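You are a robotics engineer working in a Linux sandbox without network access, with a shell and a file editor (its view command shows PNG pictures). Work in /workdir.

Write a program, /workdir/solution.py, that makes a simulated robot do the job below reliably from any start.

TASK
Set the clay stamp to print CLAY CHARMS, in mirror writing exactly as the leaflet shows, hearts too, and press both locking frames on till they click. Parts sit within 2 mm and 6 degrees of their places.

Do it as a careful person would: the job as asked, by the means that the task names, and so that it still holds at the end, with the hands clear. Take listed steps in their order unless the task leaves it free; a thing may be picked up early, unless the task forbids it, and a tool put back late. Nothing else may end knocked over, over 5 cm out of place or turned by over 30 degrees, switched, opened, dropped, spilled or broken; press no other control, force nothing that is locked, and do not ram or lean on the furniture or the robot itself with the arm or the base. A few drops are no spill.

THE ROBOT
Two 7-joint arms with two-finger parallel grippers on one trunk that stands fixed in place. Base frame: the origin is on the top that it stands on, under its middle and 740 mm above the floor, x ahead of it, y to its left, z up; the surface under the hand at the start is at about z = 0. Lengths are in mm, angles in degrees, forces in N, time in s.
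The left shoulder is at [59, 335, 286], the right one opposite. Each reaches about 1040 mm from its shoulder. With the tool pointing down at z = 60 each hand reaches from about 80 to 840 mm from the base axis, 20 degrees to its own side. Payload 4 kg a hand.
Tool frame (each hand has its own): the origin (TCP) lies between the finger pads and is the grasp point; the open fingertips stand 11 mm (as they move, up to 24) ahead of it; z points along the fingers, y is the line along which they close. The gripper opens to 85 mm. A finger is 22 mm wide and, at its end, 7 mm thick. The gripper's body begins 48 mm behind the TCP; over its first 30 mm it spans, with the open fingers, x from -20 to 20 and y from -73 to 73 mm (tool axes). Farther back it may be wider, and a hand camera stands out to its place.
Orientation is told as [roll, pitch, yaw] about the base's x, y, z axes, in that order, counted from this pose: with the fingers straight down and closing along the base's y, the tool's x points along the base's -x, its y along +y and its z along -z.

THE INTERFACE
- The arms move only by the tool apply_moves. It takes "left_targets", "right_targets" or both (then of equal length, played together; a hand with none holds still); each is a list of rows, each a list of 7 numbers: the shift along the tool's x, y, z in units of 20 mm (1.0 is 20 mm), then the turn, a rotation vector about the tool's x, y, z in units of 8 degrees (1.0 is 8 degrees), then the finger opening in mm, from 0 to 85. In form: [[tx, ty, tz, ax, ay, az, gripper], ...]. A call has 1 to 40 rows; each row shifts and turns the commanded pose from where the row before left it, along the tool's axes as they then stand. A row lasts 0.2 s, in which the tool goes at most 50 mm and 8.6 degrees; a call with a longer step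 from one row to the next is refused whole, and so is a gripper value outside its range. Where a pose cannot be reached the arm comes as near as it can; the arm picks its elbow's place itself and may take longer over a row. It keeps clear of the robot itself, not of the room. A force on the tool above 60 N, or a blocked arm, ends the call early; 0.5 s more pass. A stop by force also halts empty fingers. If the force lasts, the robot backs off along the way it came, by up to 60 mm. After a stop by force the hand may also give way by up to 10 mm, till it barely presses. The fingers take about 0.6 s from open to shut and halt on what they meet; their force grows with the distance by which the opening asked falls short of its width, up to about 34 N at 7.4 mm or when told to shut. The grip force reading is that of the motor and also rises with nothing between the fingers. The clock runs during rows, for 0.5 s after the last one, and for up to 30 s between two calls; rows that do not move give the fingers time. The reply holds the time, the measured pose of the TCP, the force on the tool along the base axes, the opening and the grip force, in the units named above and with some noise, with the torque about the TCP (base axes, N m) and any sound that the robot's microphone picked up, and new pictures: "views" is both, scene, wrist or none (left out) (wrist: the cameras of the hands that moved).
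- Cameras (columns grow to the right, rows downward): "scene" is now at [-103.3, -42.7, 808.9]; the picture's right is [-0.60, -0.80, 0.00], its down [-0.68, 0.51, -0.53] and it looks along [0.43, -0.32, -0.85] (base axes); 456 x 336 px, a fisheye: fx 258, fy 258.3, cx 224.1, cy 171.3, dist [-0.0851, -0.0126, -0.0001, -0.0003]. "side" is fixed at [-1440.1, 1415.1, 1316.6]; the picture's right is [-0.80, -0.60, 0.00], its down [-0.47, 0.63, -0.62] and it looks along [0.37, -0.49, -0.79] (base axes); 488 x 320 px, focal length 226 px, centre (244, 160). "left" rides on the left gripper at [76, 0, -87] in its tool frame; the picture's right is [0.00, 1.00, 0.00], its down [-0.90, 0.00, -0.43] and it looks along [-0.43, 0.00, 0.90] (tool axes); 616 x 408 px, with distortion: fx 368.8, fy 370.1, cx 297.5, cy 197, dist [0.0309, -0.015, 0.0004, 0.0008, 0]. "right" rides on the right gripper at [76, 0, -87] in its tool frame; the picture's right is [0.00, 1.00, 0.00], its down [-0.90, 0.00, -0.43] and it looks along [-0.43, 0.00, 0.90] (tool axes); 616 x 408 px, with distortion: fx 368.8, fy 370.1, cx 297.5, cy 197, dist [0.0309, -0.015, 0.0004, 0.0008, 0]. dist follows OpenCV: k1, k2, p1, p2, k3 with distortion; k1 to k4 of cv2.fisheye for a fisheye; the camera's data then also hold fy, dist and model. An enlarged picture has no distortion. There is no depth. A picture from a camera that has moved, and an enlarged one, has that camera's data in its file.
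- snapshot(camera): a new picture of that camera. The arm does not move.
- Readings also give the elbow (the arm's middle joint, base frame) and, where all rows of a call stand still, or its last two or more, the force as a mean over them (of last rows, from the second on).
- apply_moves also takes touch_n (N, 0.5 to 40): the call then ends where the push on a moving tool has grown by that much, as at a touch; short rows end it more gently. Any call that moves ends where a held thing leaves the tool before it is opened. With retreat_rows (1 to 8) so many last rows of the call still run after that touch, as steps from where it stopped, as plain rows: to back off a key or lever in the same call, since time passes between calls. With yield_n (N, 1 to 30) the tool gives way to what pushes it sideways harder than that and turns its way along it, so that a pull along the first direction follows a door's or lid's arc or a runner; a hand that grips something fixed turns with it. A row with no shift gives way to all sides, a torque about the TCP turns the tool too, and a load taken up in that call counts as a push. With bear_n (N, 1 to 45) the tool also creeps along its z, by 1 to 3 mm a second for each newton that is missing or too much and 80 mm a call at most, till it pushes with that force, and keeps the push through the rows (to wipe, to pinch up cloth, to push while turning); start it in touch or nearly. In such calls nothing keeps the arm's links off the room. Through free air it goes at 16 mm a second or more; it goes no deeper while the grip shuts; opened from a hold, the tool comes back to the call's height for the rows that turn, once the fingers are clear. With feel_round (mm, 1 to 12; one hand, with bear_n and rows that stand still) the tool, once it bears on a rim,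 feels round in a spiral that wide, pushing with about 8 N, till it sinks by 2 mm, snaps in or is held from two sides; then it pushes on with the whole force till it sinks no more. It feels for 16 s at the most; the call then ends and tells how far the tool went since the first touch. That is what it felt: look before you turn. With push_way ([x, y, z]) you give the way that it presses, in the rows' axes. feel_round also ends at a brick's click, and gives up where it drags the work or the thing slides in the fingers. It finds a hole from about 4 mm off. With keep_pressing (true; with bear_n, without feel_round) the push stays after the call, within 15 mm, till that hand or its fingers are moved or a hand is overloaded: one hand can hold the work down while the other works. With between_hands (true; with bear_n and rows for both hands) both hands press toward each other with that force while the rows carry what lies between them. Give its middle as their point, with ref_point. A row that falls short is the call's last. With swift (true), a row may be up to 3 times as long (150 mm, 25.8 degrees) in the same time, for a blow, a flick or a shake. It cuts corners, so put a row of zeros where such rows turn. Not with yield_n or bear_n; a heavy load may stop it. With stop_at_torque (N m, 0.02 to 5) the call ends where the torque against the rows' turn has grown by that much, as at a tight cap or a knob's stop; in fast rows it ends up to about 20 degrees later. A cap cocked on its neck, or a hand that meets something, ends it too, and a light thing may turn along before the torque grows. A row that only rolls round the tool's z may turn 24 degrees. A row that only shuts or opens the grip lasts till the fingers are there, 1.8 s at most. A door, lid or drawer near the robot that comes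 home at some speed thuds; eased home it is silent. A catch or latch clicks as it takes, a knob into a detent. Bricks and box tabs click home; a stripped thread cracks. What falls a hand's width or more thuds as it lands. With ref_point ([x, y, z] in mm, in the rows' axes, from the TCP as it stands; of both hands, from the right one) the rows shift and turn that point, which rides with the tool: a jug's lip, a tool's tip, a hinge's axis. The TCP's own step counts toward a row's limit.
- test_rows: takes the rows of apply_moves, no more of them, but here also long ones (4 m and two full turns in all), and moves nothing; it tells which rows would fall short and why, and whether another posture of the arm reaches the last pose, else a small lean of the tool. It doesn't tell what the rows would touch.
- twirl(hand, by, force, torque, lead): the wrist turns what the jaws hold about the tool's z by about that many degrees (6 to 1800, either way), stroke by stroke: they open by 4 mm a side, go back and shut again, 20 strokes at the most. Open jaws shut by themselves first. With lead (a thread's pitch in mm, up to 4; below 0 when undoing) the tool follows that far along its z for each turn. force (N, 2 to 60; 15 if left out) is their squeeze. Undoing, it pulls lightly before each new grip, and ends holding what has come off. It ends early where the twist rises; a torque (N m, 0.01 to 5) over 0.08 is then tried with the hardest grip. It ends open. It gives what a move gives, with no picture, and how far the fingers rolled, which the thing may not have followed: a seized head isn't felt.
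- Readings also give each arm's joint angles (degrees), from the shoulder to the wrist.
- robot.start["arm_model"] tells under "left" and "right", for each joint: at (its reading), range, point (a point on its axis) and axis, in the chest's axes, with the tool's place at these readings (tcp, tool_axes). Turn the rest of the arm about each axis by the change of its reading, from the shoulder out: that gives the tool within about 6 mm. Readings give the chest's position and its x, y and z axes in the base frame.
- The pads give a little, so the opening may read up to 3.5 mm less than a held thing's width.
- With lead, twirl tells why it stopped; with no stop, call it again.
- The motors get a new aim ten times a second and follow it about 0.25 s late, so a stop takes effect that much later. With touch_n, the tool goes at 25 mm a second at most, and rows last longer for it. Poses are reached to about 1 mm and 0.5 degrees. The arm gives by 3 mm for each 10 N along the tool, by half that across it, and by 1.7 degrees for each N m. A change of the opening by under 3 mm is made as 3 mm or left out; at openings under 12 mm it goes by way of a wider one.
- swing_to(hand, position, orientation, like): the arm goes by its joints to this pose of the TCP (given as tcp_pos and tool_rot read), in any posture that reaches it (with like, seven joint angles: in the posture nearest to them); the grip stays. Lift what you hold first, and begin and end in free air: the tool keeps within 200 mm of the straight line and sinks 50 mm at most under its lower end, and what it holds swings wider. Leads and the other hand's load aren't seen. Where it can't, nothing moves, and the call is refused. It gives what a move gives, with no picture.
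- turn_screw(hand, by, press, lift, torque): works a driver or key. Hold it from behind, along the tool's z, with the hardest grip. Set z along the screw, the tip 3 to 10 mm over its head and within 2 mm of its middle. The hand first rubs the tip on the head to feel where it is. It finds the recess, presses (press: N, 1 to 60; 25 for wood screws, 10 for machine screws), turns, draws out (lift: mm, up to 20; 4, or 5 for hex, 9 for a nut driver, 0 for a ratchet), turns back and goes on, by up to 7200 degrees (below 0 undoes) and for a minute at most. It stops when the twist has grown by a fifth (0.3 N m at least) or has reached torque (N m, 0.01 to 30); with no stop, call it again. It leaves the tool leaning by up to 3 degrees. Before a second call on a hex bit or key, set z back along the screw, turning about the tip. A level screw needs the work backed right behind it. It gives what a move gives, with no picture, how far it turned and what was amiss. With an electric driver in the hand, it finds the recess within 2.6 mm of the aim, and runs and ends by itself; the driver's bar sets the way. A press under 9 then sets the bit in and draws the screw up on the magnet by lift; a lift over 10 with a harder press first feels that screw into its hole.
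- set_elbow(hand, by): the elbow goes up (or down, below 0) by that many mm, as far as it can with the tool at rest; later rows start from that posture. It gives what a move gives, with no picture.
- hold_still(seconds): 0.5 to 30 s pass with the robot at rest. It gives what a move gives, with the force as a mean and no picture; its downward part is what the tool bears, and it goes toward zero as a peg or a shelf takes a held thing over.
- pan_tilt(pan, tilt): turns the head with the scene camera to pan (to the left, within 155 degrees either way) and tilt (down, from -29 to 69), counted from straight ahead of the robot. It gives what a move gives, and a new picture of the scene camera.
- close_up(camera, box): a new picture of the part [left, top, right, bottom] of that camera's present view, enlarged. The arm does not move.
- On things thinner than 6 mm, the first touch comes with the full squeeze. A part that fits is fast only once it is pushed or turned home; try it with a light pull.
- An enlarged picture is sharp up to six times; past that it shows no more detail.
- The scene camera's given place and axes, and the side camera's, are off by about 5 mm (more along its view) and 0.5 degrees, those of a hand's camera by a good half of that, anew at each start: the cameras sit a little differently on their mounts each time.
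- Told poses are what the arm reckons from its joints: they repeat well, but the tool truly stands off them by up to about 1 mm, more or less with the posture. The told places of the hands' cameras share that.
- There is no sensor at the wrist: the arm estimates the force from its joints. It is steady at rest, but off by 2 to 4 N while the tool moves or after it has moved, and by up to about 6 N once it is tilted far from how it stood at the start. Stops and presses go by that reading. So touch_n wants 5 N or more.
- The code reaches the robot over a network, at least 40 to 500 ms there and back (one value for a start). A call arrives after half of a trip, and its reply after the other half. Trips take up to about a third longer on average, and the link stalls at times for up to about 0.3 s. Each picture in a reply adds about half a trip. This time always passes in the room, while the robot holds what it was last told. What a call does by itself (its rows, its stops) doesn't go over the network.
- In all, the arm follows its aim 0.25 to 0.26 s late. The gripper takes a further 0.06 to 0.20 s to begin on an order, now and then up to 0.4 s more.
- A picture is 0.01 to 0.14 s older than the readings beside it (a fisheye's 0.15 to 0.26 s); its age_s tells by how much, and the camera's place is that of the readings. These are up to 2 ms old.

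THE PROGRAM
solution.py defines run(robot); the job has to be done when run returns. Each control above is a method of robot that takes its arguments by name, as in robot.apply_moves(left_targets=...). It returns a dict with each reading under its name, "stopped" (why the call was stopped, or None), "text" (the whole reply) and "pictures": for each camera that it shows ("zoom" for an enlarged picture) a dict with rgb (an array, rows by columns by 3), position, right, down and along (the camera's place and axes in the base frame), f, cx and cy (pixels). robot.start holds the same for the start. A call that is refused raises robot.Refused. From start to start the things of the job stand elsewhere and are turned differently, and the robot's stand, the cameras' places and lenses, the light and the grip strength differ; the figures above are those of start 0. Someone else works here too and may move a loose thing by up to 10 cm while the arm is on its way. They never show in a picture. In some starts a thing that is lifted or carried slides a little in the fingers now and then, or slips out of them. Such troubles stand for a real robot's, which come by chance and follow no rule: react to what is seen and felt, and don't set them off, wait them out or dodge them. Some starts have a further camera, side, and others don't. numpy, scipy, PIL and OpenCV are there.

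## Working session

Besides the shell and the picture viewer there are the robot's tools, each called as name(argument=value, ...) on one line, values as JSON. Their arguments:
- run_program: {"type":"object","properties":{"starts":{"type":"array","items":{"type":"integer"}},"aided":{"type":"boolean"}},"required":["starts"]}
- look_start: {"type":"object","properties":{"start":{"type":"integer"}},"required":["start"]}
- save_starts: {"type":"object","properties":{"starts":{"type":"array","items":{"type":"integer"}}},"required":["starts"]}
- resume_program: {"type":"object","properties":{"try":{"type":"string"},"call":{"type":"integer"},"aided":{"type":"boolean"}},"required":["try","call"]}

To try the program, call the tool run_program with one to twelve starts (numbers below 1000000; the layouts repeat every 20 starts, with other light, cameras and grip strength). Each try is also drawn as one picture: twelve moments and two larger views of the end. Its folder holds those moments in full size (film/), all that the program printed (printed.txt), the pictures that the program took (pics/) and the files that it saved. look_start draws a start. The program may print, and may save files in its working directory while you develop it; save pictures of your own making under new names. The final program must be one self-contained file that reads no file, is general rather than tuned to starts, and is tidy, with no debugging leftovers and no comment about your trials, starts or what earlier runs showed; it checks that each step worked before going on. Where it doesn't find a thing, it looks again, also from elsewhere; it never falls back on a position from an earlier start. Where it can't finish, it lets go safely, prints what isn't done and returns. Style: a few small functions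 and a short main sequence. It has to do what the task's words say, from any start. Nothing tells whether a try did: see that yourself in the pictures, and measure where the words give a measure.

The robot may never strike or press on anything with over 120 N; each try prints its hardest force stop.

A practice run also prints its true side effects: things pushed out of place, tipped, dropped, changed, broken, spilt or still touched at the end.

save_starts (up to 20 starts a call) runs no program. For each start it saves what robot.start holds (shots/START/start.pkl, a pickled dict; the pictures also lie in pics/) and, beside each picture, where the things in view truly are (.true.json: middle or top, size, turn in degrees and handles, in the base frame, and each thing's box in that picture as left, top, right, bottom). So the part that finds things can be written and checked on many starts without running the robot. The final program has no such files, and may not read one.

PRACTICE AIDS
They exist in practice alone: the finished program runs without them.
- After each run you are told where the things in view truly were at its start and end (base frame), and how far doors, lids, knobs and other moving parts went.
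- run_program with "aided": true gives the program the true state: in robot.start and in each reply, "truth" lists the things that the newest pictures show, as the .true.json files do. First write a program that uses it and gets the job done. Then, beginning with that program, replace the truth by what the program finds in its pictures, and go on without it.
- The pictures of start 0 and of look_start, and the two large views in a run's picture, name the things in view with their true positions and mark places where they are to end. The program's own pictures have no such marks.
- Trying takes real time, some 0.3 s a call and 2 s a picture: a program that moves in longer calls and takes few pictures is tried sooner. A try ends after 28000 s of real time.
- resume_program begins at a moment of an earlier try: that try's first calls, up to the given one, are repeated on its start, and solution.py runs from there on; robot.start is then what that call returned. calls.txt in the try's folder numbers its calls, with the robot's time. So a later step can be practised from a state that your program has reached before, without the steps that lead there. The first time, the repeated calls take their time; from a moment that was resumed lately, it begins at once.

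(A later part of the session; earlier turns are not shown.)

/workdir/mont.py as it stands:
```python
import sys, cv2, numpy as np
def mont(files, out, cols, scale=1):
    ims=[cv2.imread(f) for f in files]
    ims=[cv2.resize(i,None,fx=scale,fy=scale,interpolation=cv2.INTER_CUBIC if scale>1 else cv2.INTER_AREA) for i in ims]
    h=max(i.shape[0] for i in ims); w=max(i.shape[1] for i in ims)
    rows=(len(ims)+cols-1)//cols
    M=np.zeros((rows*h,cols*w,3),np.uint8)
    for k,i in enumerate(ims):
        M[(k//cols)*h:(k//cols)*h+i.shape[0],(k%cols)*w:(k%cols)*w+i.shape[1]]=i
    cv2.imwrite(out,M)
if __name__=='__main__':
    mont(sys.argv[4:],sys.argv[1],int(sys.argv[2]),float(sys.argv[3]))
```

View /workdir/m1.png

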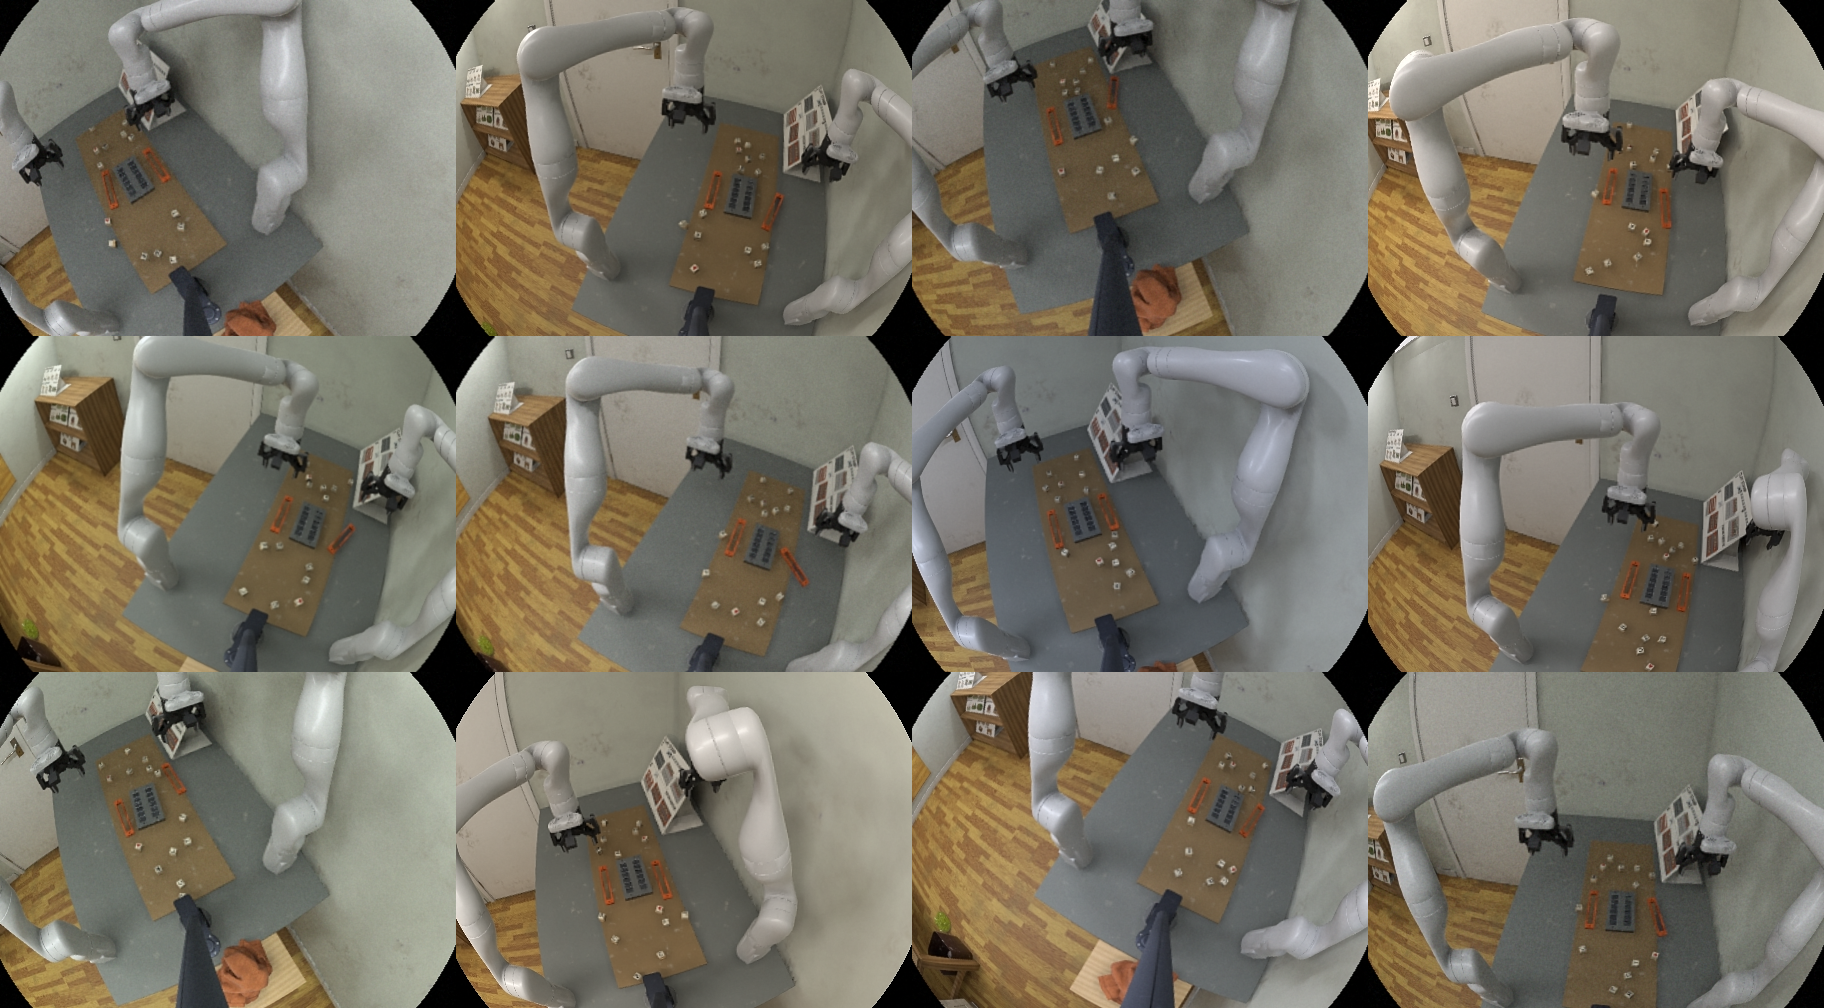

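View /workdir/m2.png

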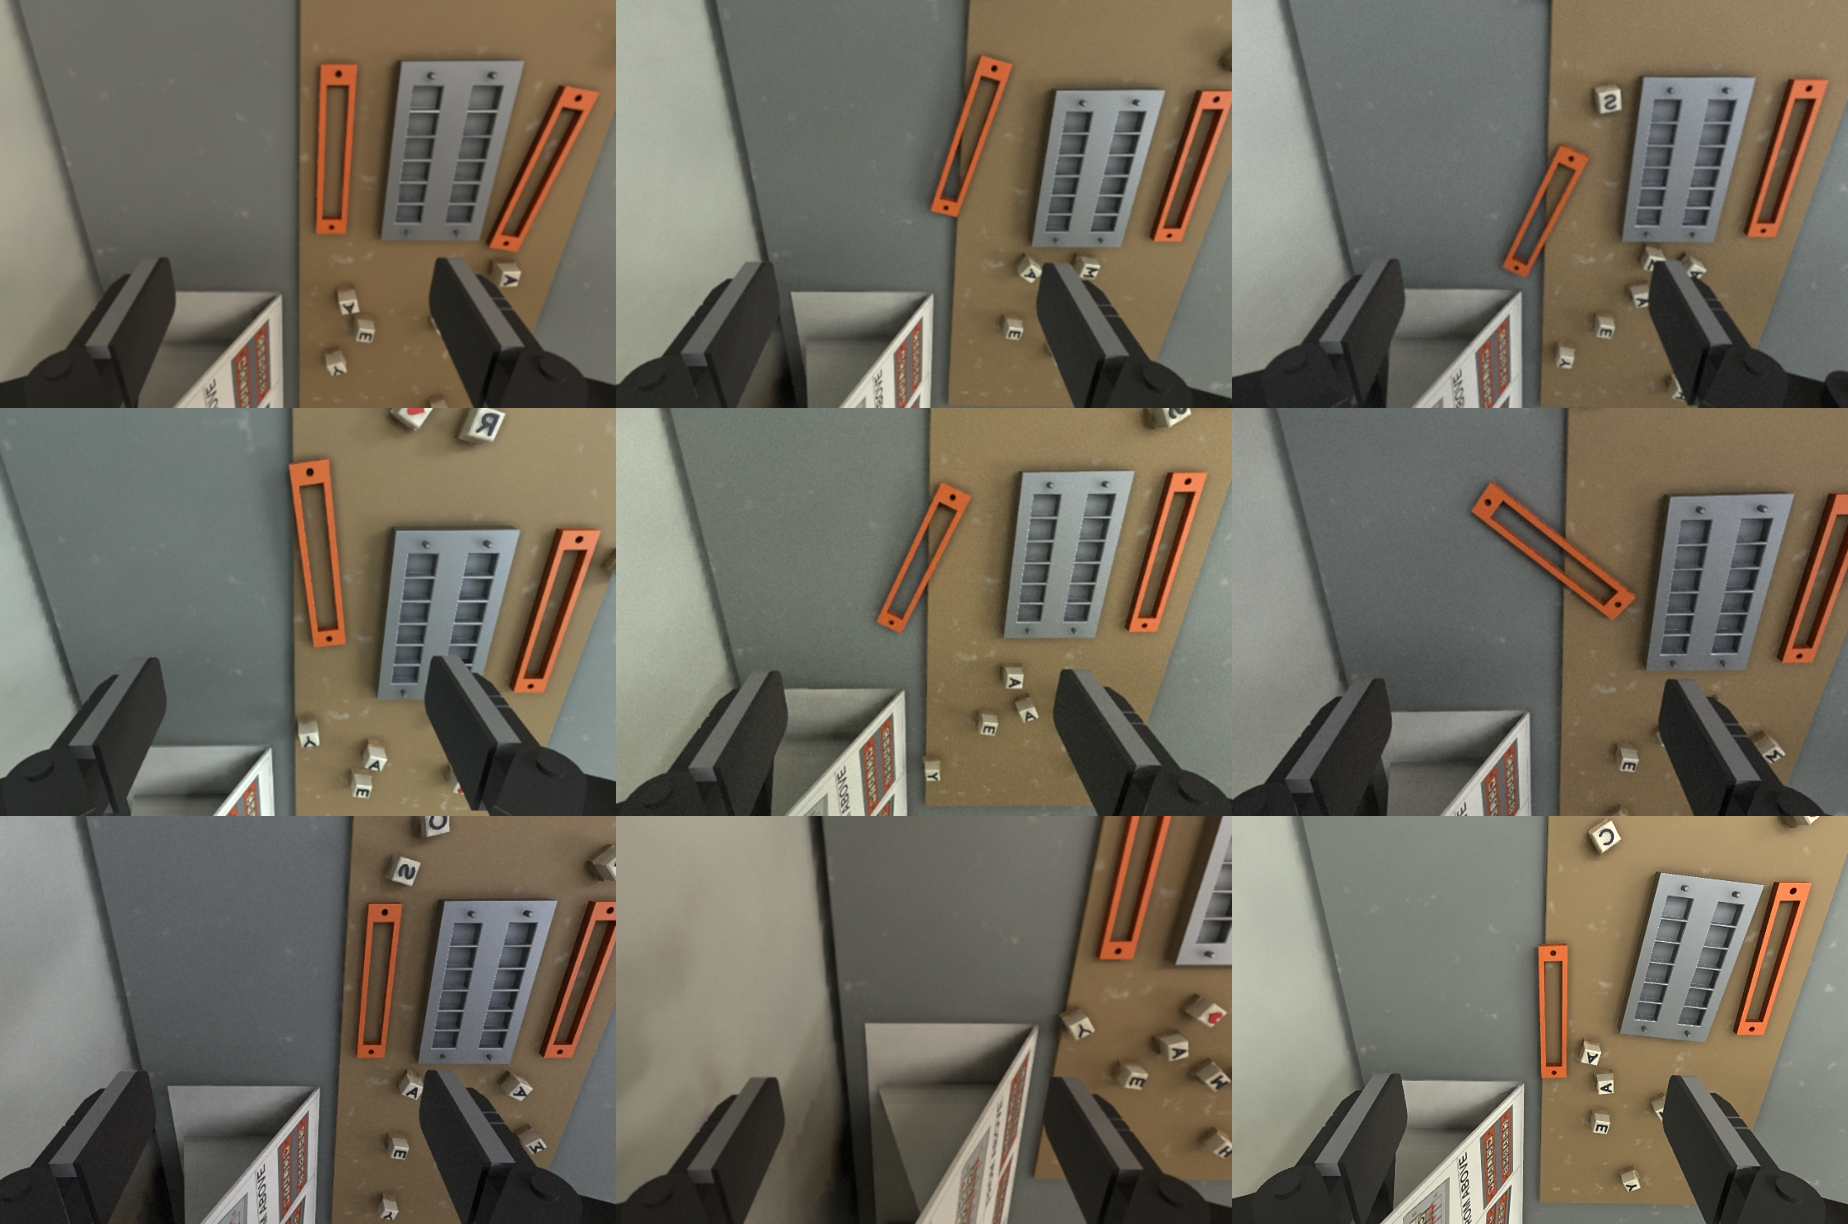

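look_start(start=1)

```text
t: 0.0
left_tcp_pos: [429.8, 163.9, 339.0]
left_tool_rot: [0.0, 0.0, 0.1]
left_ft_force: [0.0, 0.0, 0.0]
left_wrist_torque: [0.0, 0.0, 0.0]
left_grip_width: 85.2
left_gripper_force: 0.1
left_joint angles: [-3.0, 16.4, -36.5, 84.8, 9.8, 82.0, 146.2]
left_elbow: [174.0, 343.0, 690.8]
right_tcp_pos: [395.1, -235.6, 313.7]
right_tool_rot: [0.0, -0.1, 0.1]
right_ft_force: [0.0, 0.0, 0.0]
right_wrist_torque: [0.0, 0.0, 0.0]
right_grip_width: 85.2
right_gripper_force: 0.0
right_joint angles: [-13.3, 8.0, -33.0, 98.1, 4.5, 75.2, 159.4]
right_elbow: [112.1, -349.0, 703.1]
chest position: [0.1, -0.1, 285.9]
chest axes: [[1.0, 0.0, 0.0], [0.0, 1.0, 0.0], [0.0, 0.0, 1.0]]
head pan, tilt: [17.4, 51.7]
pictures: runs/002_start1/pics/000_scene.png, runs/002_start1/pics/000_right.png, runs/002_start1/pics/000_left.png
```

```bash
cd /workdir; python3 mont.py m2.png 3 1 $(for i in 0 1 2 3 4 5 6 7 8; do echo shots/$i/pics/000_left.png; done)
```

```text
(no output)
```

View /workdir/m2.png

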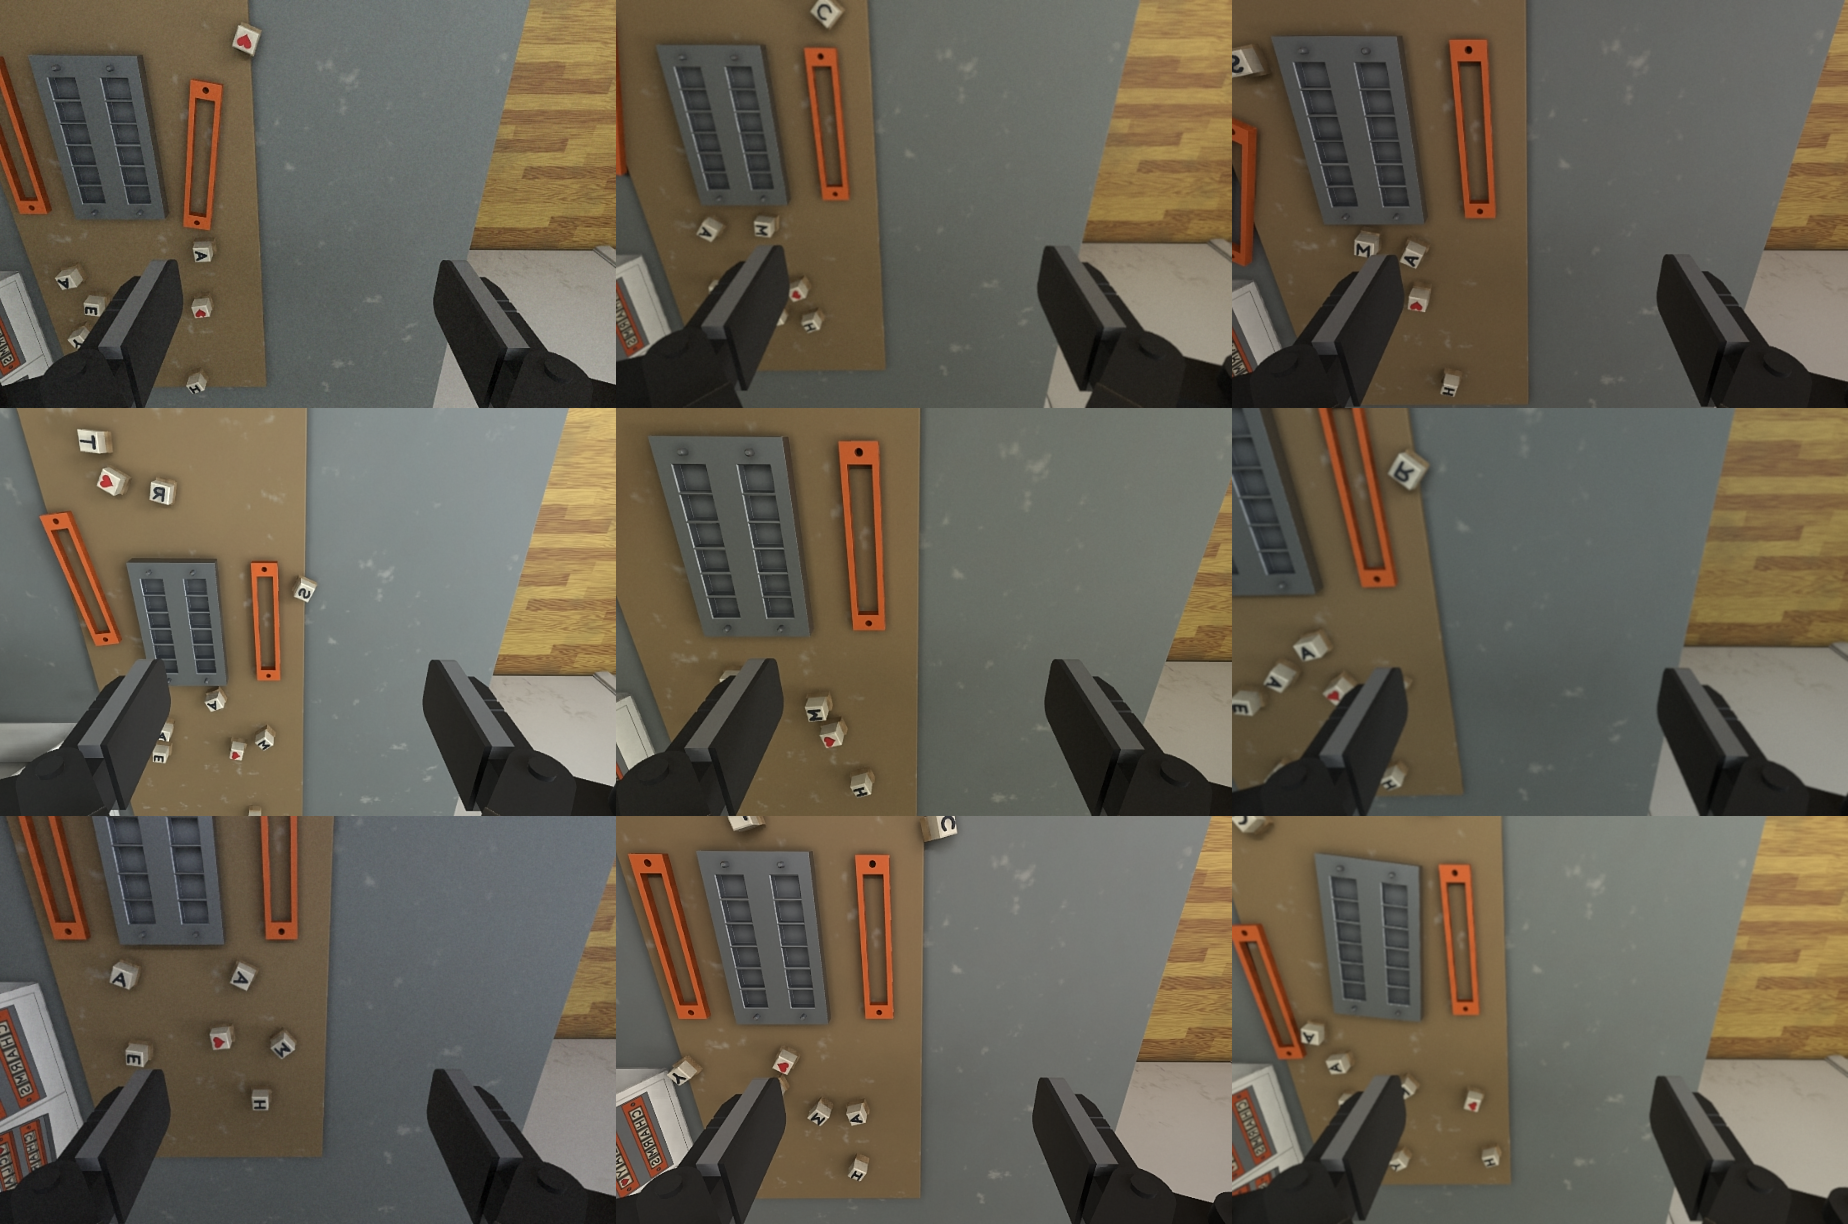

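View /workdir/runs/002_start1/pics/000_right.png

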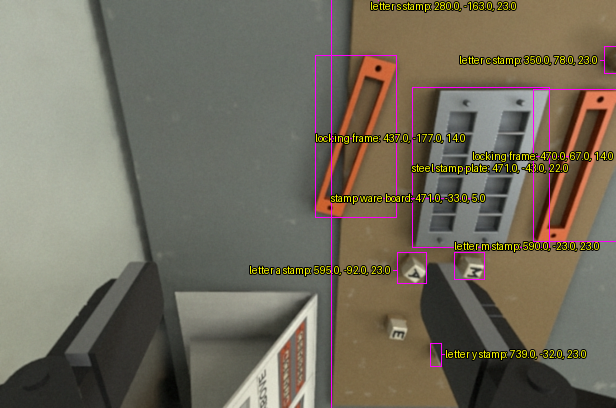

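```bash
cd /workdir; ls runs runs/*; python3 - <<'E'
import pickle
for s in range(20):
    st=pickle.load(open(f'/workdir/shots/{s}/start.pkl','rb'))
    print(s,st['left_joint angles'],st['right_joint angles'], st['left_elbow'], st['right_elbow'])
E
```

```text
runs:
002_start1

runs/002_start1:
pics
0 [-5.7, 16.2, -38.3, 88.5, 10.2, 78.9, 146.5] [-7.6, 17.6, -39.5, 95.6, 11.7, 70.9, 145.6] [171.9, 348.0, 691.0] [181.9, -353.1, 688.0]
1 [-3.0, 16.4, -36.5, 84.8, 9.8, 82.0, 146.2] [-13.3, 8.0, -33.0, 98.1, 4.5, 75.2, 159.4] [174.0, 343.0, 690.8] [112.1, -349.0, 703.1]
2 [7.9, 21.6, -28.9, 88.6, 10.7, 72.6, 141.6] [-6.1, 13.1, -32.3, 95.6, 7.3, 73.4, 152.3] [210.9, 314.9, 677.9] [151.0, -346.0, 695.9]
3 [16.1, 9.4, -23.8, 88.4, 3.8, 83.1, 139.8] [-8.2, 19.9, -41.3, 98.7, 14.0, 66.7, 143.0] [125.1, 316.8, 701.1] [197.1, -356.9, 683.1]
4 [5.7, 24.2, -34.1, 89.3, 14.1, 70.8, 137.8] [-10.2, 14.0, -39.1, 92.5, 9.1, 76.7, 149.8] [228.9, 320.0, 671.0] [155.0, -354.0, 694.9]
5 [-19.3, 29.8, -51.8, 87.4, 23.9, 74.5, 144.7] [-6.2, 12.6, -30.2, 100.6, 6.8, 68.6, 154.1] [250.0, 405.0, 654.2] [147.0, -346.1, 697.2]
6 [11.6, 35.0, -30.6, 62.6, 17.0, 86.5, 141.5] [-10.4, 8.6, -30.3, 99.5, 4.5, 73.1, 159.1] [295.0, 287.8, 632.0] [118.0, -347.0, 701.9]
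7 [8.6, 22.1, -31.4, 81.3, 11.5, 79.9, 139.8] [39.6, 35.4, 72.8, 83.9, -33.7, 85.2, -147.2] [214.1, 313.1, 677.0] [257.9, -178.9, 624.9]
8 [-2.9, 18.8, -40.5, 81.7, 12.1, 84.0, 142.7] [-4.4, 12.4, -31.3, 90.3, 6.5, 79.1, 152.4] [190.9, 344.0, 686.1] [146.2, -342.9, 698.0]
9 [12.5, 24.0, -27.5, 84.7, 11.3, 74.2, 138.9] [47.1, 25.5, 68.6, 83.8, -23.7, 86.5, -159.1] [226.0, 300.2, 671.0] [194.0, -198.9, 662.9]
10 [5.9, 18.2, -29.5, 81.4, 8.9, 82.6, 144.6] [-6.8, 10.6, -30.7, 93.6, 5.5, 77.3, 155.3] [187.9, 323.1, 687.1] [133.0, -345.2, 700.0]
11 [-20.4, 18.3, -57.4, 86.2, 15.3, 84.0, 142.6] [-5.5, 7.4, -24.8, 94.1, 3.1, 79.2, 160.2] [176.3, 382.1, 687.0] [111.0, -341.1, 702.8]
12 [-8.4, 13.8, -38.6, 85.9, 8.5, 83.3, 149.5] [-3.3, 18.5, -40.7, 81.9, 12.0, 84.1, 143.0] [154.0, 351.0, 695.0] [189.1, -344.1, 685.9]
13 [5.1, 22.8, -34.6, 86.6, 13.2, 74.7, 139.1] [-3.4, 13.9, -32.0, 90.7, 7.5, 77.6, 150.5] [218.9, 323.0, 675.1] [157.0, -341.9, 695.1]
14 [2.8, 13.4, -25.2, 88.2, 5.8, 79.7, 151.6] [-4.8, 16.8, -34.3, 98.1, 10.1, 68.2, 147.8] [155.0, 331.1, 696.0] [176.9, -346.1, 690.0]
15 [-19.8, 29.4, -51.0, 89.0, 23.5, 72.9, 145.5] [0.9, 21.4, -39.7, 81.6, 13.6, 81.9, 139.4] [248.0, 406.0, 655.0] [210.2, -335.0, 679.2]
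16 [-23.4, 35.7, -68.5, 80.9, 33.0, 85.3, 136.2] [-9.8, 17.2, -45.4, 83.6, 12.2, 84.3, 144.3] [277.0, 434.2, 631.1] [176.9, -358.0, 689.0]
17 [-9.9, 13.1, -38.9, 87.5, 8.3, 82.2, 150.5] [-2.7, 20.3, -41.6, 84.5, 13.5, 80.2, 140.6] [149.2, 351.9, 696.9] [202.1, -344.1, 682.1]
18 [6.4, 19.7, -29.7, 85.3, 9.9, 77.6, 143.1] [-19.5, 5.8, -36.8, 95.8, 3.5, 79.6, 162.3] [198.9, 321.0, 683.0] [94.0, -349.1, 705.0]
19 [-12.4, 21.4, -30.6, 93.2, 11.4, 68.5, 159.4] [-9.4, 17.3, -45.6, 82.3, 12.3, 85.5, 144.1] [206.0, 367.9, 679.1] [178.0, -357.0, 689.0]
```

```bash
cd /workdir; cat > base.py <<'E'
import numpy as np, cv2
from scipy.spatial.transform import Rotation as Rot
R0=np.diag([-1.,1.,-1.])
def rpy2R(r): return Rot.from_euler('xyz',r,degrees=True).as_matrix()@R0
def R2rpy(R): return Rot.from_matrix(R@R0).as_euler('xyz',degrees=True)
class Arm:
    def __init__(s,robot,side):
        s.r=robot; s.side=side; s.read(robot.start); s.grip=85.
    def read(s,o):
        s.o=o; s.p=np.array(o[s.side+'_tcp_pos']); s.R=rpy2R(o[s.side+'_tool_rot'])
    def rows(s,p0,R0_,p,R,grip,step=45,turn=8):
        rv=Rot.from_matrix(R0_.T@R).as_rotvec()
        n=max(1,int(np.ceil(max(np.linalg.norm(p-p0)/step,np.degrees(np.linalg.norm(rv))/turn))))
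        out=[];Rc=R0_
        for i in range(n):
            out.append([*(Rc.T@(p-p0)/n/20),*(np.degrees(rv)/n/8),grip])
            Rc=Rc@Rot.from_rotvec(rv/n).as_matrix()
        return [[float(x) for x in r] for r in out]
    def go(s,p,R=None,grip=None,views='none',step=45,**k):
        p=np.array(p,float)
        if R is None: R=s.R
        elif np.ndim(R)==1: R=rpy2R(R)
        if grip is not None: s.grip=grip
        rows=s.rows(s.p,s.R,p,R,s.grip,step)
        for i in range(0,len(rows),40):
            o=s.r.apply_moves(**{s.side+'_targets':rows[i:i+40]},views=views,**k)
        s.read(o)
        print(s.side,'go',np.round(p,1),np.round(R2rpy(R),1),'->',s.p,o[s.side+'_tool_rot'],o['stopped'],'F',o[s.side+'_ft_force'],'w',o[s.side+'_grip_width'],'q',o[s.side+'_joint angles'],'t',o['t'])
        return o
E
cat base.py > solution.py; cat >> solution.py <<'E'
def run(robot):
    L=Arm(robot,'left'); Rr=Arm(robot,'right')
    Rr.go([300,-330,330],[0,0,0])
    L.go([640,100,330],[0,0,-60])
    o=L.go([720,20,230],[-35,0,0]) if False else None
    R=Rot.from_euler('x',-35,degrees=True).as_matrix()@rpy2R([0,0,-90])
    o=L.go([740,40,220],R,views='both')
    print(o['text'])
    z=robot.close_up(camera='left',box=[0,0,616,408])
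    print({k:(v if k!='rgb' else v.shape) for k,v in z['pictures']['zoom'].items()})
    print(z['text'])
    for b in ([100,0,308,140],[308,0,516,140],[100,130,308,270],[308,130,516,270]):
        z=robot.close_up(camera='left',box=b)
        print({k:(v if k!='rgb' else v.shape) for k,v in z['pictures']['zoom'].items()})
    o=robot.pan_tilt(pan=-20,tilt=40)
    z=robot.close_up(camera='scene',box=[178,120,278,220])
    print({k:(v if k!='rgb' else v.shape) for k,v in z['pictures']['zoom'].items()})
    L.go([520,0,200],[0,0,0])
    o=L.go([470,-40,130],[0,0,0],views='wrist')
    z=robot.close_up(camera='left',box=[200,50,400,250])
    o=L.go([470,70,100],[0,0,0],views='wrist')
E
```

```text
(no output)
```

run_program(starts=[0], aided=true)

```text
start 0: the program ran to its end; ended at 18 s after 14 calls; force stops 0; side effects: none; picture: runs/003_start0/film.png
truly, at the start (base frame, mm): steel stamp plate middle [470.0, -40.0, 22.0], turned -180.0 degrees; heart stamp middle [694.0, 41.0, 23.0], turned -82.0 degrees; letter c stamp middle [290.0, 147.0, 10.0], turned 149.0 degrees; letter l stamp middle [122.0, -9.0, 23.0], turned 156.0 degrees; letter a stamp middle [605.0, 52.0, 23.0], turned 2.0 degrees; letter y stamp middle [747.0, -132.0, 23.0], turned -66.0 degrees; heart stamp middle [365.0, 119.0, 23.0], turned -111.0 degrees; letter c stamp middle [201.0, -92.0, 23.0], turned 50.0 degrees; letter h stamp middle [839.0, 18.0, 23.0], turned -67.0 degrees; letter a stamp middle [646.0, -122.0, 23.0], turned -77.0 degrees; letter r stamp middle [168.0, 21.0, 23.0], turned 29.0 degrees; letter m stamp middle [683.0, -3.0, 23.0], turned 125.0 degrees; letter s stamp middle [183.0, 65.0, 23.0], turned -50.0 degrees; locking frame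 middle [470.0, -145.0, 14.0], turned -180.0 degrees; locking frame middle [491.0, 60.0, 14.0], turned -10.0 degrees; stamp ware board middle [470.0, -30.0, 5.0], turned -180.0 degrees
truly, at the end (base frame, mm): steel stamp plate middle [470.0, -40.0, 22.0], turned -180.0 degrees; letter c stamp middle [290.0, 147.0, 10.0], turned 149.0 degrees; letter l stamp middle [122.0, -9.0, 23.0], turned 156.0 degrees; letter a stamp middle [605.0, 52.0, 23.0], turned 2.0 degrees; letter y stamp middle [747.0, -132.0, 23.0], turned -66.0 degrees; heart stamp middle [365.0, 119.0, 23.0], turned -111.0 degrees; letter c stamp middle [201.0, -92.0, 23.0], turned 50.0 degrees; letter a stamp middle [646.0, -122.0, 23.0], turned -77.0 degrees; letter r stamp middle [168.0, 21.0, 23.0], turned 29.0 degrees; letter s stamp middle [183.0, 65.0, 23.0], turned -50.0 degrees; locking frame middle [470.0, -145.0, 14.0], turned -180.0 degrees; locking frame middle [491.0, 60.0, 14.0], turned -10.0 degrees; stamp ware board middle [470.0, -30.0, 5.0], turned -180.0 degrees; letter e stamp middle [690.0, -100.0, 23.0], turned 171.0 degrees; letter t stamp middle [250.0, -100.0, 23.0], turned -6.0 degrees
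 85.1
right_gripper_force: 0.1
right_joint angles: [20.9, -10.1, 17.3, 111.3, 3.1, 78.4, 175.4]
right_elbow: [-4.8, -361.1, 699.9]
left joints allow a turn about the tool's z of: [0.0, -360.0]
the right upper arm leant on something, up to 21 N
chest position: [0.0, 0.3, 285.7]
chest axes: [[1.0, 0.0, 0.0], [0.0, 1.0, -0.0003], [0.0, 0.0003, 1.0]]
head pan, tilt: [-37.0, 57.8]
hardest press of base, trunk or arm so far: 34 N
stops so far: 1
{'position': array([550.5, 171.7, 405.9]), 'right': array([ 0.7628,  0.6466, -0.0028]), 'down': array([ 0.575 , -0.6765,  0.46  ]), 'along': array([ 0.2956, -0.3526, -0.8879]), 'f': 374.0, 'cx': 298.1, 'cy': 198.4, 'age_s': 0.044, 'rgb': (411, 616, 3)}
1.01 times; it has an f, cx and cy of its own
{'position': array([550.5, 171.7, 406. ]), 'right': array([ 0.7628,  0.6466, -0.0028]), 'down': array([ 0.5751, -0.6765,  0.4599]), 'along': array([ 0.2956, -0.3525, -0.8879]), 'f': 1093.6, 'cx': 583.3, 'cy': 578.0, 'age_s': 0.04, 'rgb': (411, 616, 3)}
{'position': array([550.4, 171.7, 406. ]), 'right': array([ 0.7628,  0.6466, -0.0027]), 'down': array([ 0.575 , -0.6766,  0.46  ]), 'along': array([ 0.2957, -0.3525, -0.8879]), 'f': 1092.4, 'cx': -27.6, 'cy': 577.3, 'age_s': 0.036, 'rgb': (411, 616, 3)}
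{'position': array([550.4, 171.7, 406. ]), 'right': array([ 0.7628,  0.6466, -0.0026]), 'down': array([ 0.575 , -0.6765,  0.46  ]), 'along': array([ 0.2957, -0.3525, -0.8879]), 'f': 1087.1, 'cx': 581.7, 'cy': 196.6, 'age_s': 0.052, 'rgb': (411, 616, 3)}
{'position': array([550.4, 171.7, 406. ]), 'right': array([ 0.7628,  0.6466, -0.0027]), 'down': array([ 0.575 , -0.6765,  0.46  ]), 'along': array([ 0.2957, -0.3525, -0.8879]), 'f': 1087.1, 'cx': -26.4, 'cy': 196.6, 'age_s': 0.039, 'rgb': (411, 616, 3)}
{'position': array([-77.6, -29.9, 833.7]), 'right': array([-3.434e-01, -9.392e-01,  2.000e-04]), 'down': array([-0.6045,  0.2209, -0.7654]), 'along': array([ 0.7188, -0.263 , -0.6436]), 'f': 1137.9, 'cx': 209.2, 'cy': 233.8, 'age_s': 0.161, 'rgb': (456, 456, 3)}
left go [520.   0. 200.] [0. 0. 0.] -> [520.   -0.9 199.9] [-0.4, -0.1, 0.1] None F [0.3, 1.9, -0.9] w 85.1 q [6.0, 63.7, -84.0, 67.8, 63.4, 94.3, 106.4] t 14.6
left go [470. -40. 130.] [0. 0. 0.] -> [469.6 -39.9 129.8] [0.2, -0.2, 0.1] None F [0.2, 3.1, 1.0] w 85.1 q [10.2, 67.6, -80.8, 77.0, 66.3, 86.8, 95.2] t 16.0
left go [470.  70. 100.] [0. 0. 0.] -> [470.   70.4 100. ] [-0.5, 0.3, 0.0] None F [0.2, 0.3, 0.3] w 85.1 q [-6.3, 67.6, -82.1, 93.9, 67.6, 80.7, 95.8] t 17.9
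```

```bash
cd /workdir/runs/003_start0; cat printed.txt | head -60; cat calls.txt; ls pics film
```

```text
right go [ 300. -330.  330.] [0. 0. 0.] -> [ 301.3 -330.2  328.5] [0.0, 0.0, -0.1] stopped in row 5 (right hand): the arm was blocked (upper arm on something outside); the commanded pose is now the measured one F [1.1, -1.0, 0.1] w 85.1 q [21.0, -10.1, 17.3, 111.2, 3.1, 78.5, 175.4] t 3.3
left go [640. 100. 330.] [  0.   0. -60.] -> [596.8 114.1 327.9] [0.3, -0.1, -47.8] None F [-1.4, 1.2, -0.1] w 85.1 q [1.3, 62.3, -102.3, 45.3, 77.5, 117.4, 175.2] t 6.7
left go [740.  40. 220.] [ -0. -35. -90.] -> [601.4 110.7 322.2] [-0.2, -1.9, -49.7] None F [-0.7, -0.1, -0.3] w 85.1 q [0.7, 64.6, -107.6, 47.3, 81.5, 117.5, 175.6] t 7.7
t: 7.7
left_tcp_pos: [601.4, 110.7, 322.2]
left_tool_rot: [-0.2, -1.9, -49.7]
left_ft_force: [-0.7, -0.1, -0.3]
left_wrist_torque: [-0.04, 0.14, 0.08]
left_grip_width: 85.1
left_gripper_force: 0.0
left_joint angles: [0.7, 64.6, -107.6, 47.3, 81.5, 117.5, 175.6]
left_elbow: [438.1, 339.0, 472.0]
left hand out of reach, approached as far as the arm can: row 1 (row 1: joint 6, 7 at its end (1 is at the shoulder); short by 20.0 mm and 5.0 degrees)
right_tcp_pos: [301.3, -330.4, 328.2]
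right_tool_rot: [-0.1, 0.0, 0.0]
right_ft_force: [1.1, -0.9, 0.0]
right_wrist_torque: [0.25, 0.15, 0.1]
right_grip_width: 85.1
right_gripper_force: 0.1
right_joint angles: [20.9, -10.1, 17.3, 111.3, 3.1, 78.4, 175.4]
right_elbow: [-4.8, -361.1, 699.9]
left joints allow a turn about the tool's z of: [0.0, -360.0]
the right upper arm leant on something, up to 21 N
chest position: [0.0, 0.3, 285.7]
chest axes: [[1.0, 0.0, 0.0], [0.0, 1.0, -0.0003], [0.0, 0.0003, 1.0]]
head pan, tilt: [-37.0, 57.8]
hardest press of base, trunk or arm so far: 34 N
stops so far: 1
{'position': array([550.5, 171.7, 405.9]), 'right': array([ 0.7628,  0.6466, -0.0028]), 'down': array([ 0.575 , -0.6765,  0.46  ]), 'along': array([ 0.2956, -0.3526, -0.8879]), 'f': 374.0, 'cx': 298.1, 'cy': 198.4, 'age_s': 0.044, 'rgb': (411, 616, 3)}
1.01 times; it has an f, cx and cy of its own
{'position': array([550.5, 171.7, 406. ]), 'right': array([ 0.7628,  0.6466, -0.0028]), 'down': array([ 0.5751, -0.6765,  0.4599]), 'along': array([ 0.2956, -0.3525, -0.8879]), 'f': 1093.6, 'cx': 583.3, 'cy': 578.0, 'age_s': 0.04, 'rgb': (411, 616, 3)}
{'position': array([550.4, 171.7, 406. ]), 'right': array([ 0.7628,  0.6466, -0.0027]), 'down': array([ 0.575 , -0.6766,  0.46  ]), 'along': array([ 0.2957, -0.3525, -0.8879]), 'f': 1092.4, 'cx': -27.6, 'cy': 577.3, 'age_s': 0.036, 'rgb': (411, 616, 3)}
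{'position': array([550.4, 171.7, 406. ]), 'right': array([ 0.7628,  0.6466, -0.0026]), 'down': array([ 0.575 , -0.6765,  0.46  ]), 'along': array([ 0.2957, -0.3525, -0.8879]), 'f': 1087.1, 'cx': 581.7, 'cy': 196.6, 'age_s': 0.052, 'rgb': (411, 616, 3)}
{'position': array([550.4, 171.7, 406. ]), 'right': array([ 0.7628,  0.6466, -0.0027]), 'down': array([ 0.575 , -0.6765,  0.46  ]), 'along': array([ 0.2957, -0.3525, -0.8879]), 'f': 1087.1, 'cx': -26.4, 'cy': 196.6, 'age_s': 0.039, 'rgb': (411, 616, 3)}
{'position': array([-77.6, -29.9, 833.7]), 'right': array([-3.434e-01, -9.392e-01,  2.000e-04]), 'down': array([-0.6045,  0.2209, -0.7654]), 'along': array([ 0.7188, -0.263 , -0.6436]), 'f': 1137.9, 'cx': 209.2, 'cy': 233.8, 'age_s': 0.161, 'rgb': (456, 456, 3)}
left go [520.   0. 200.] [0. 0. 0.] -> [520.   -0.9 199.9] [-0.4, -0.1, 0.1] None F [0.3, 1.9, -0.9] w 85.1 q [6.0, 63.7, -84.0, 67.8, 63.4, 94.3, 106.4] t 14.6
left go [470. -40. 130.] [0. 0. 0.] -> [469.6 -39.9 129.8] [0.2, -0.2, 0.1] None F [0.2, 3.1, 1.0] w 85.1 q [10.2, 67.6, -80.8, 77.0, 66.3, 86.8, 95.2] t 16.0
left go [470.  70. 100.] [0. 0. 0.] -> [470.   70.4 100. ] [-0.5, 0.3, 0.0] None F [0.2, 0.3, 0.3] w 85.1 q [-6.3, 67.6, -82.1, 93.9, 67.6, 80.7, 95.8] t 17.9
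1 3.3 s apply_moves
2 6.7 s apply_moves
3 7.7 s apply_moves
4 8.3 s close_up
5 8.7 s close_up
6 9.1 s close_up
7 9.6 s close_up
8 10.0 s close_up
9 11.6 s pan_tilt
10 12.1 s close_up
11 14.6 s apply_moves
12 16.0 s apply_moves
13 16.4 s close_up
14 17.9 s apply_moves
film:
00_0s.png
01_0s.png
02_7s.png
03_7s.png
04_8s.png
05_8s.png
06_12s.png
07_12s.png
08_18s.png
09_18s.png
10_18s.png
11_18s.png

pics:
000_left.json
000_left.png
000_right.json
000_right.png
000_scene.json
000_scene.png
000_side.json
000_side.png
004_left.json
004_left.png
004_scene.json
004_scene.png
005_zoom.json
005_zoom.png
006_zoom.json
006_zoom.png
007_zoom.json
007_zoom.png
008_zoom.json
008_zoom.png
009_zoom.json
009_zoom.png
010_scene.json
010_scene.png
011_zoom.json
011_zoom.png
013_left.json
013_left.png
014_zoom.json
014_zoom.png
015_left.json
015_left.png
```

View /workdir/runs/003_start0/film.png

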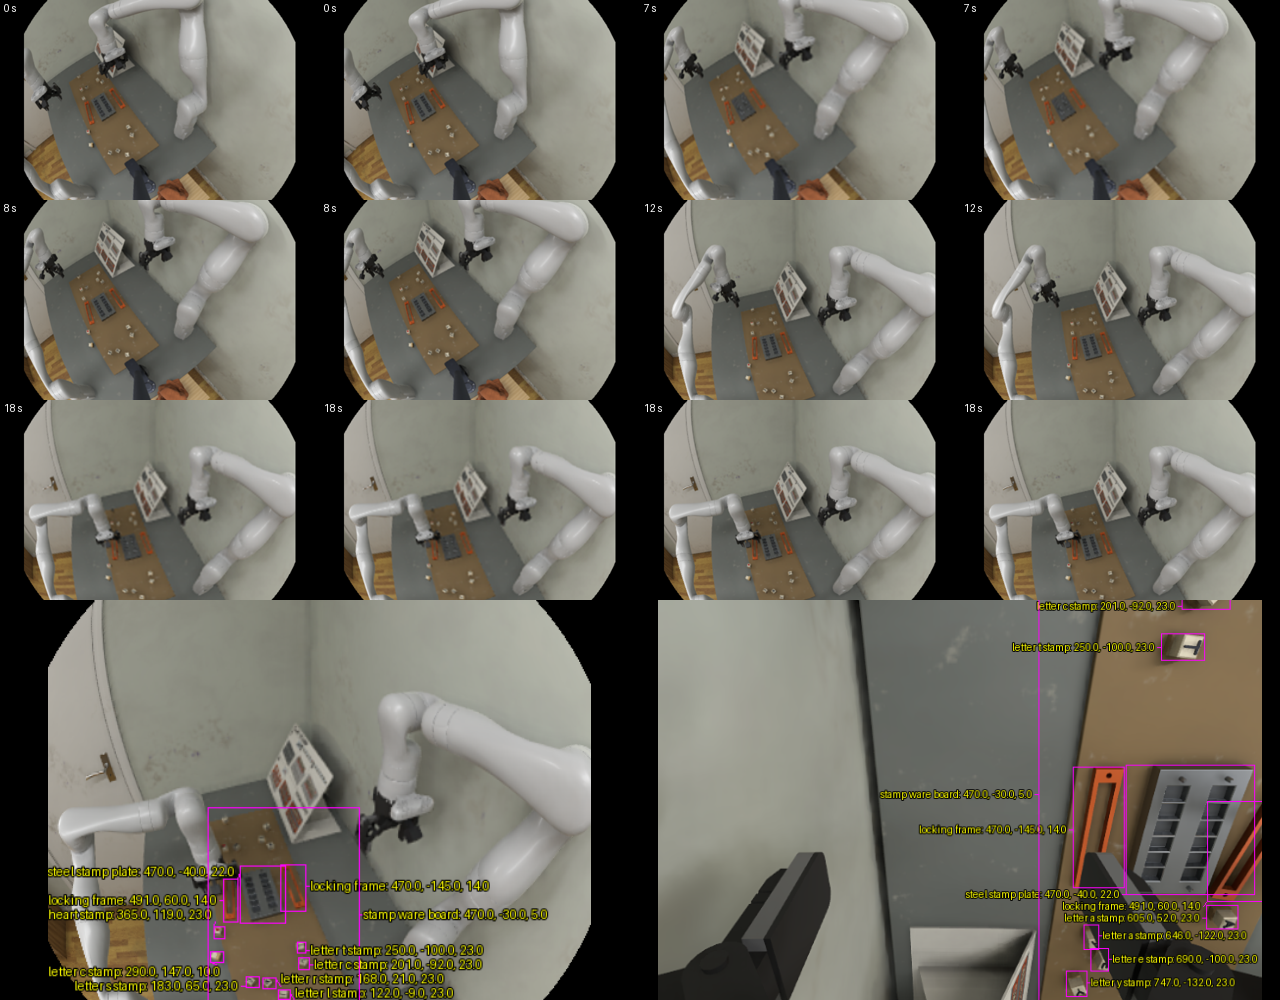

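```bash
cd /workdir; P=runs/003_start0/pics; python3 mont.py m2.png 3 1 $P/004_left.png $P/011_zoom.png $P/013_left.png $P/014_zoom.png $P/015_left.png $P/005_zoom.png
```

```text
(no output)
```

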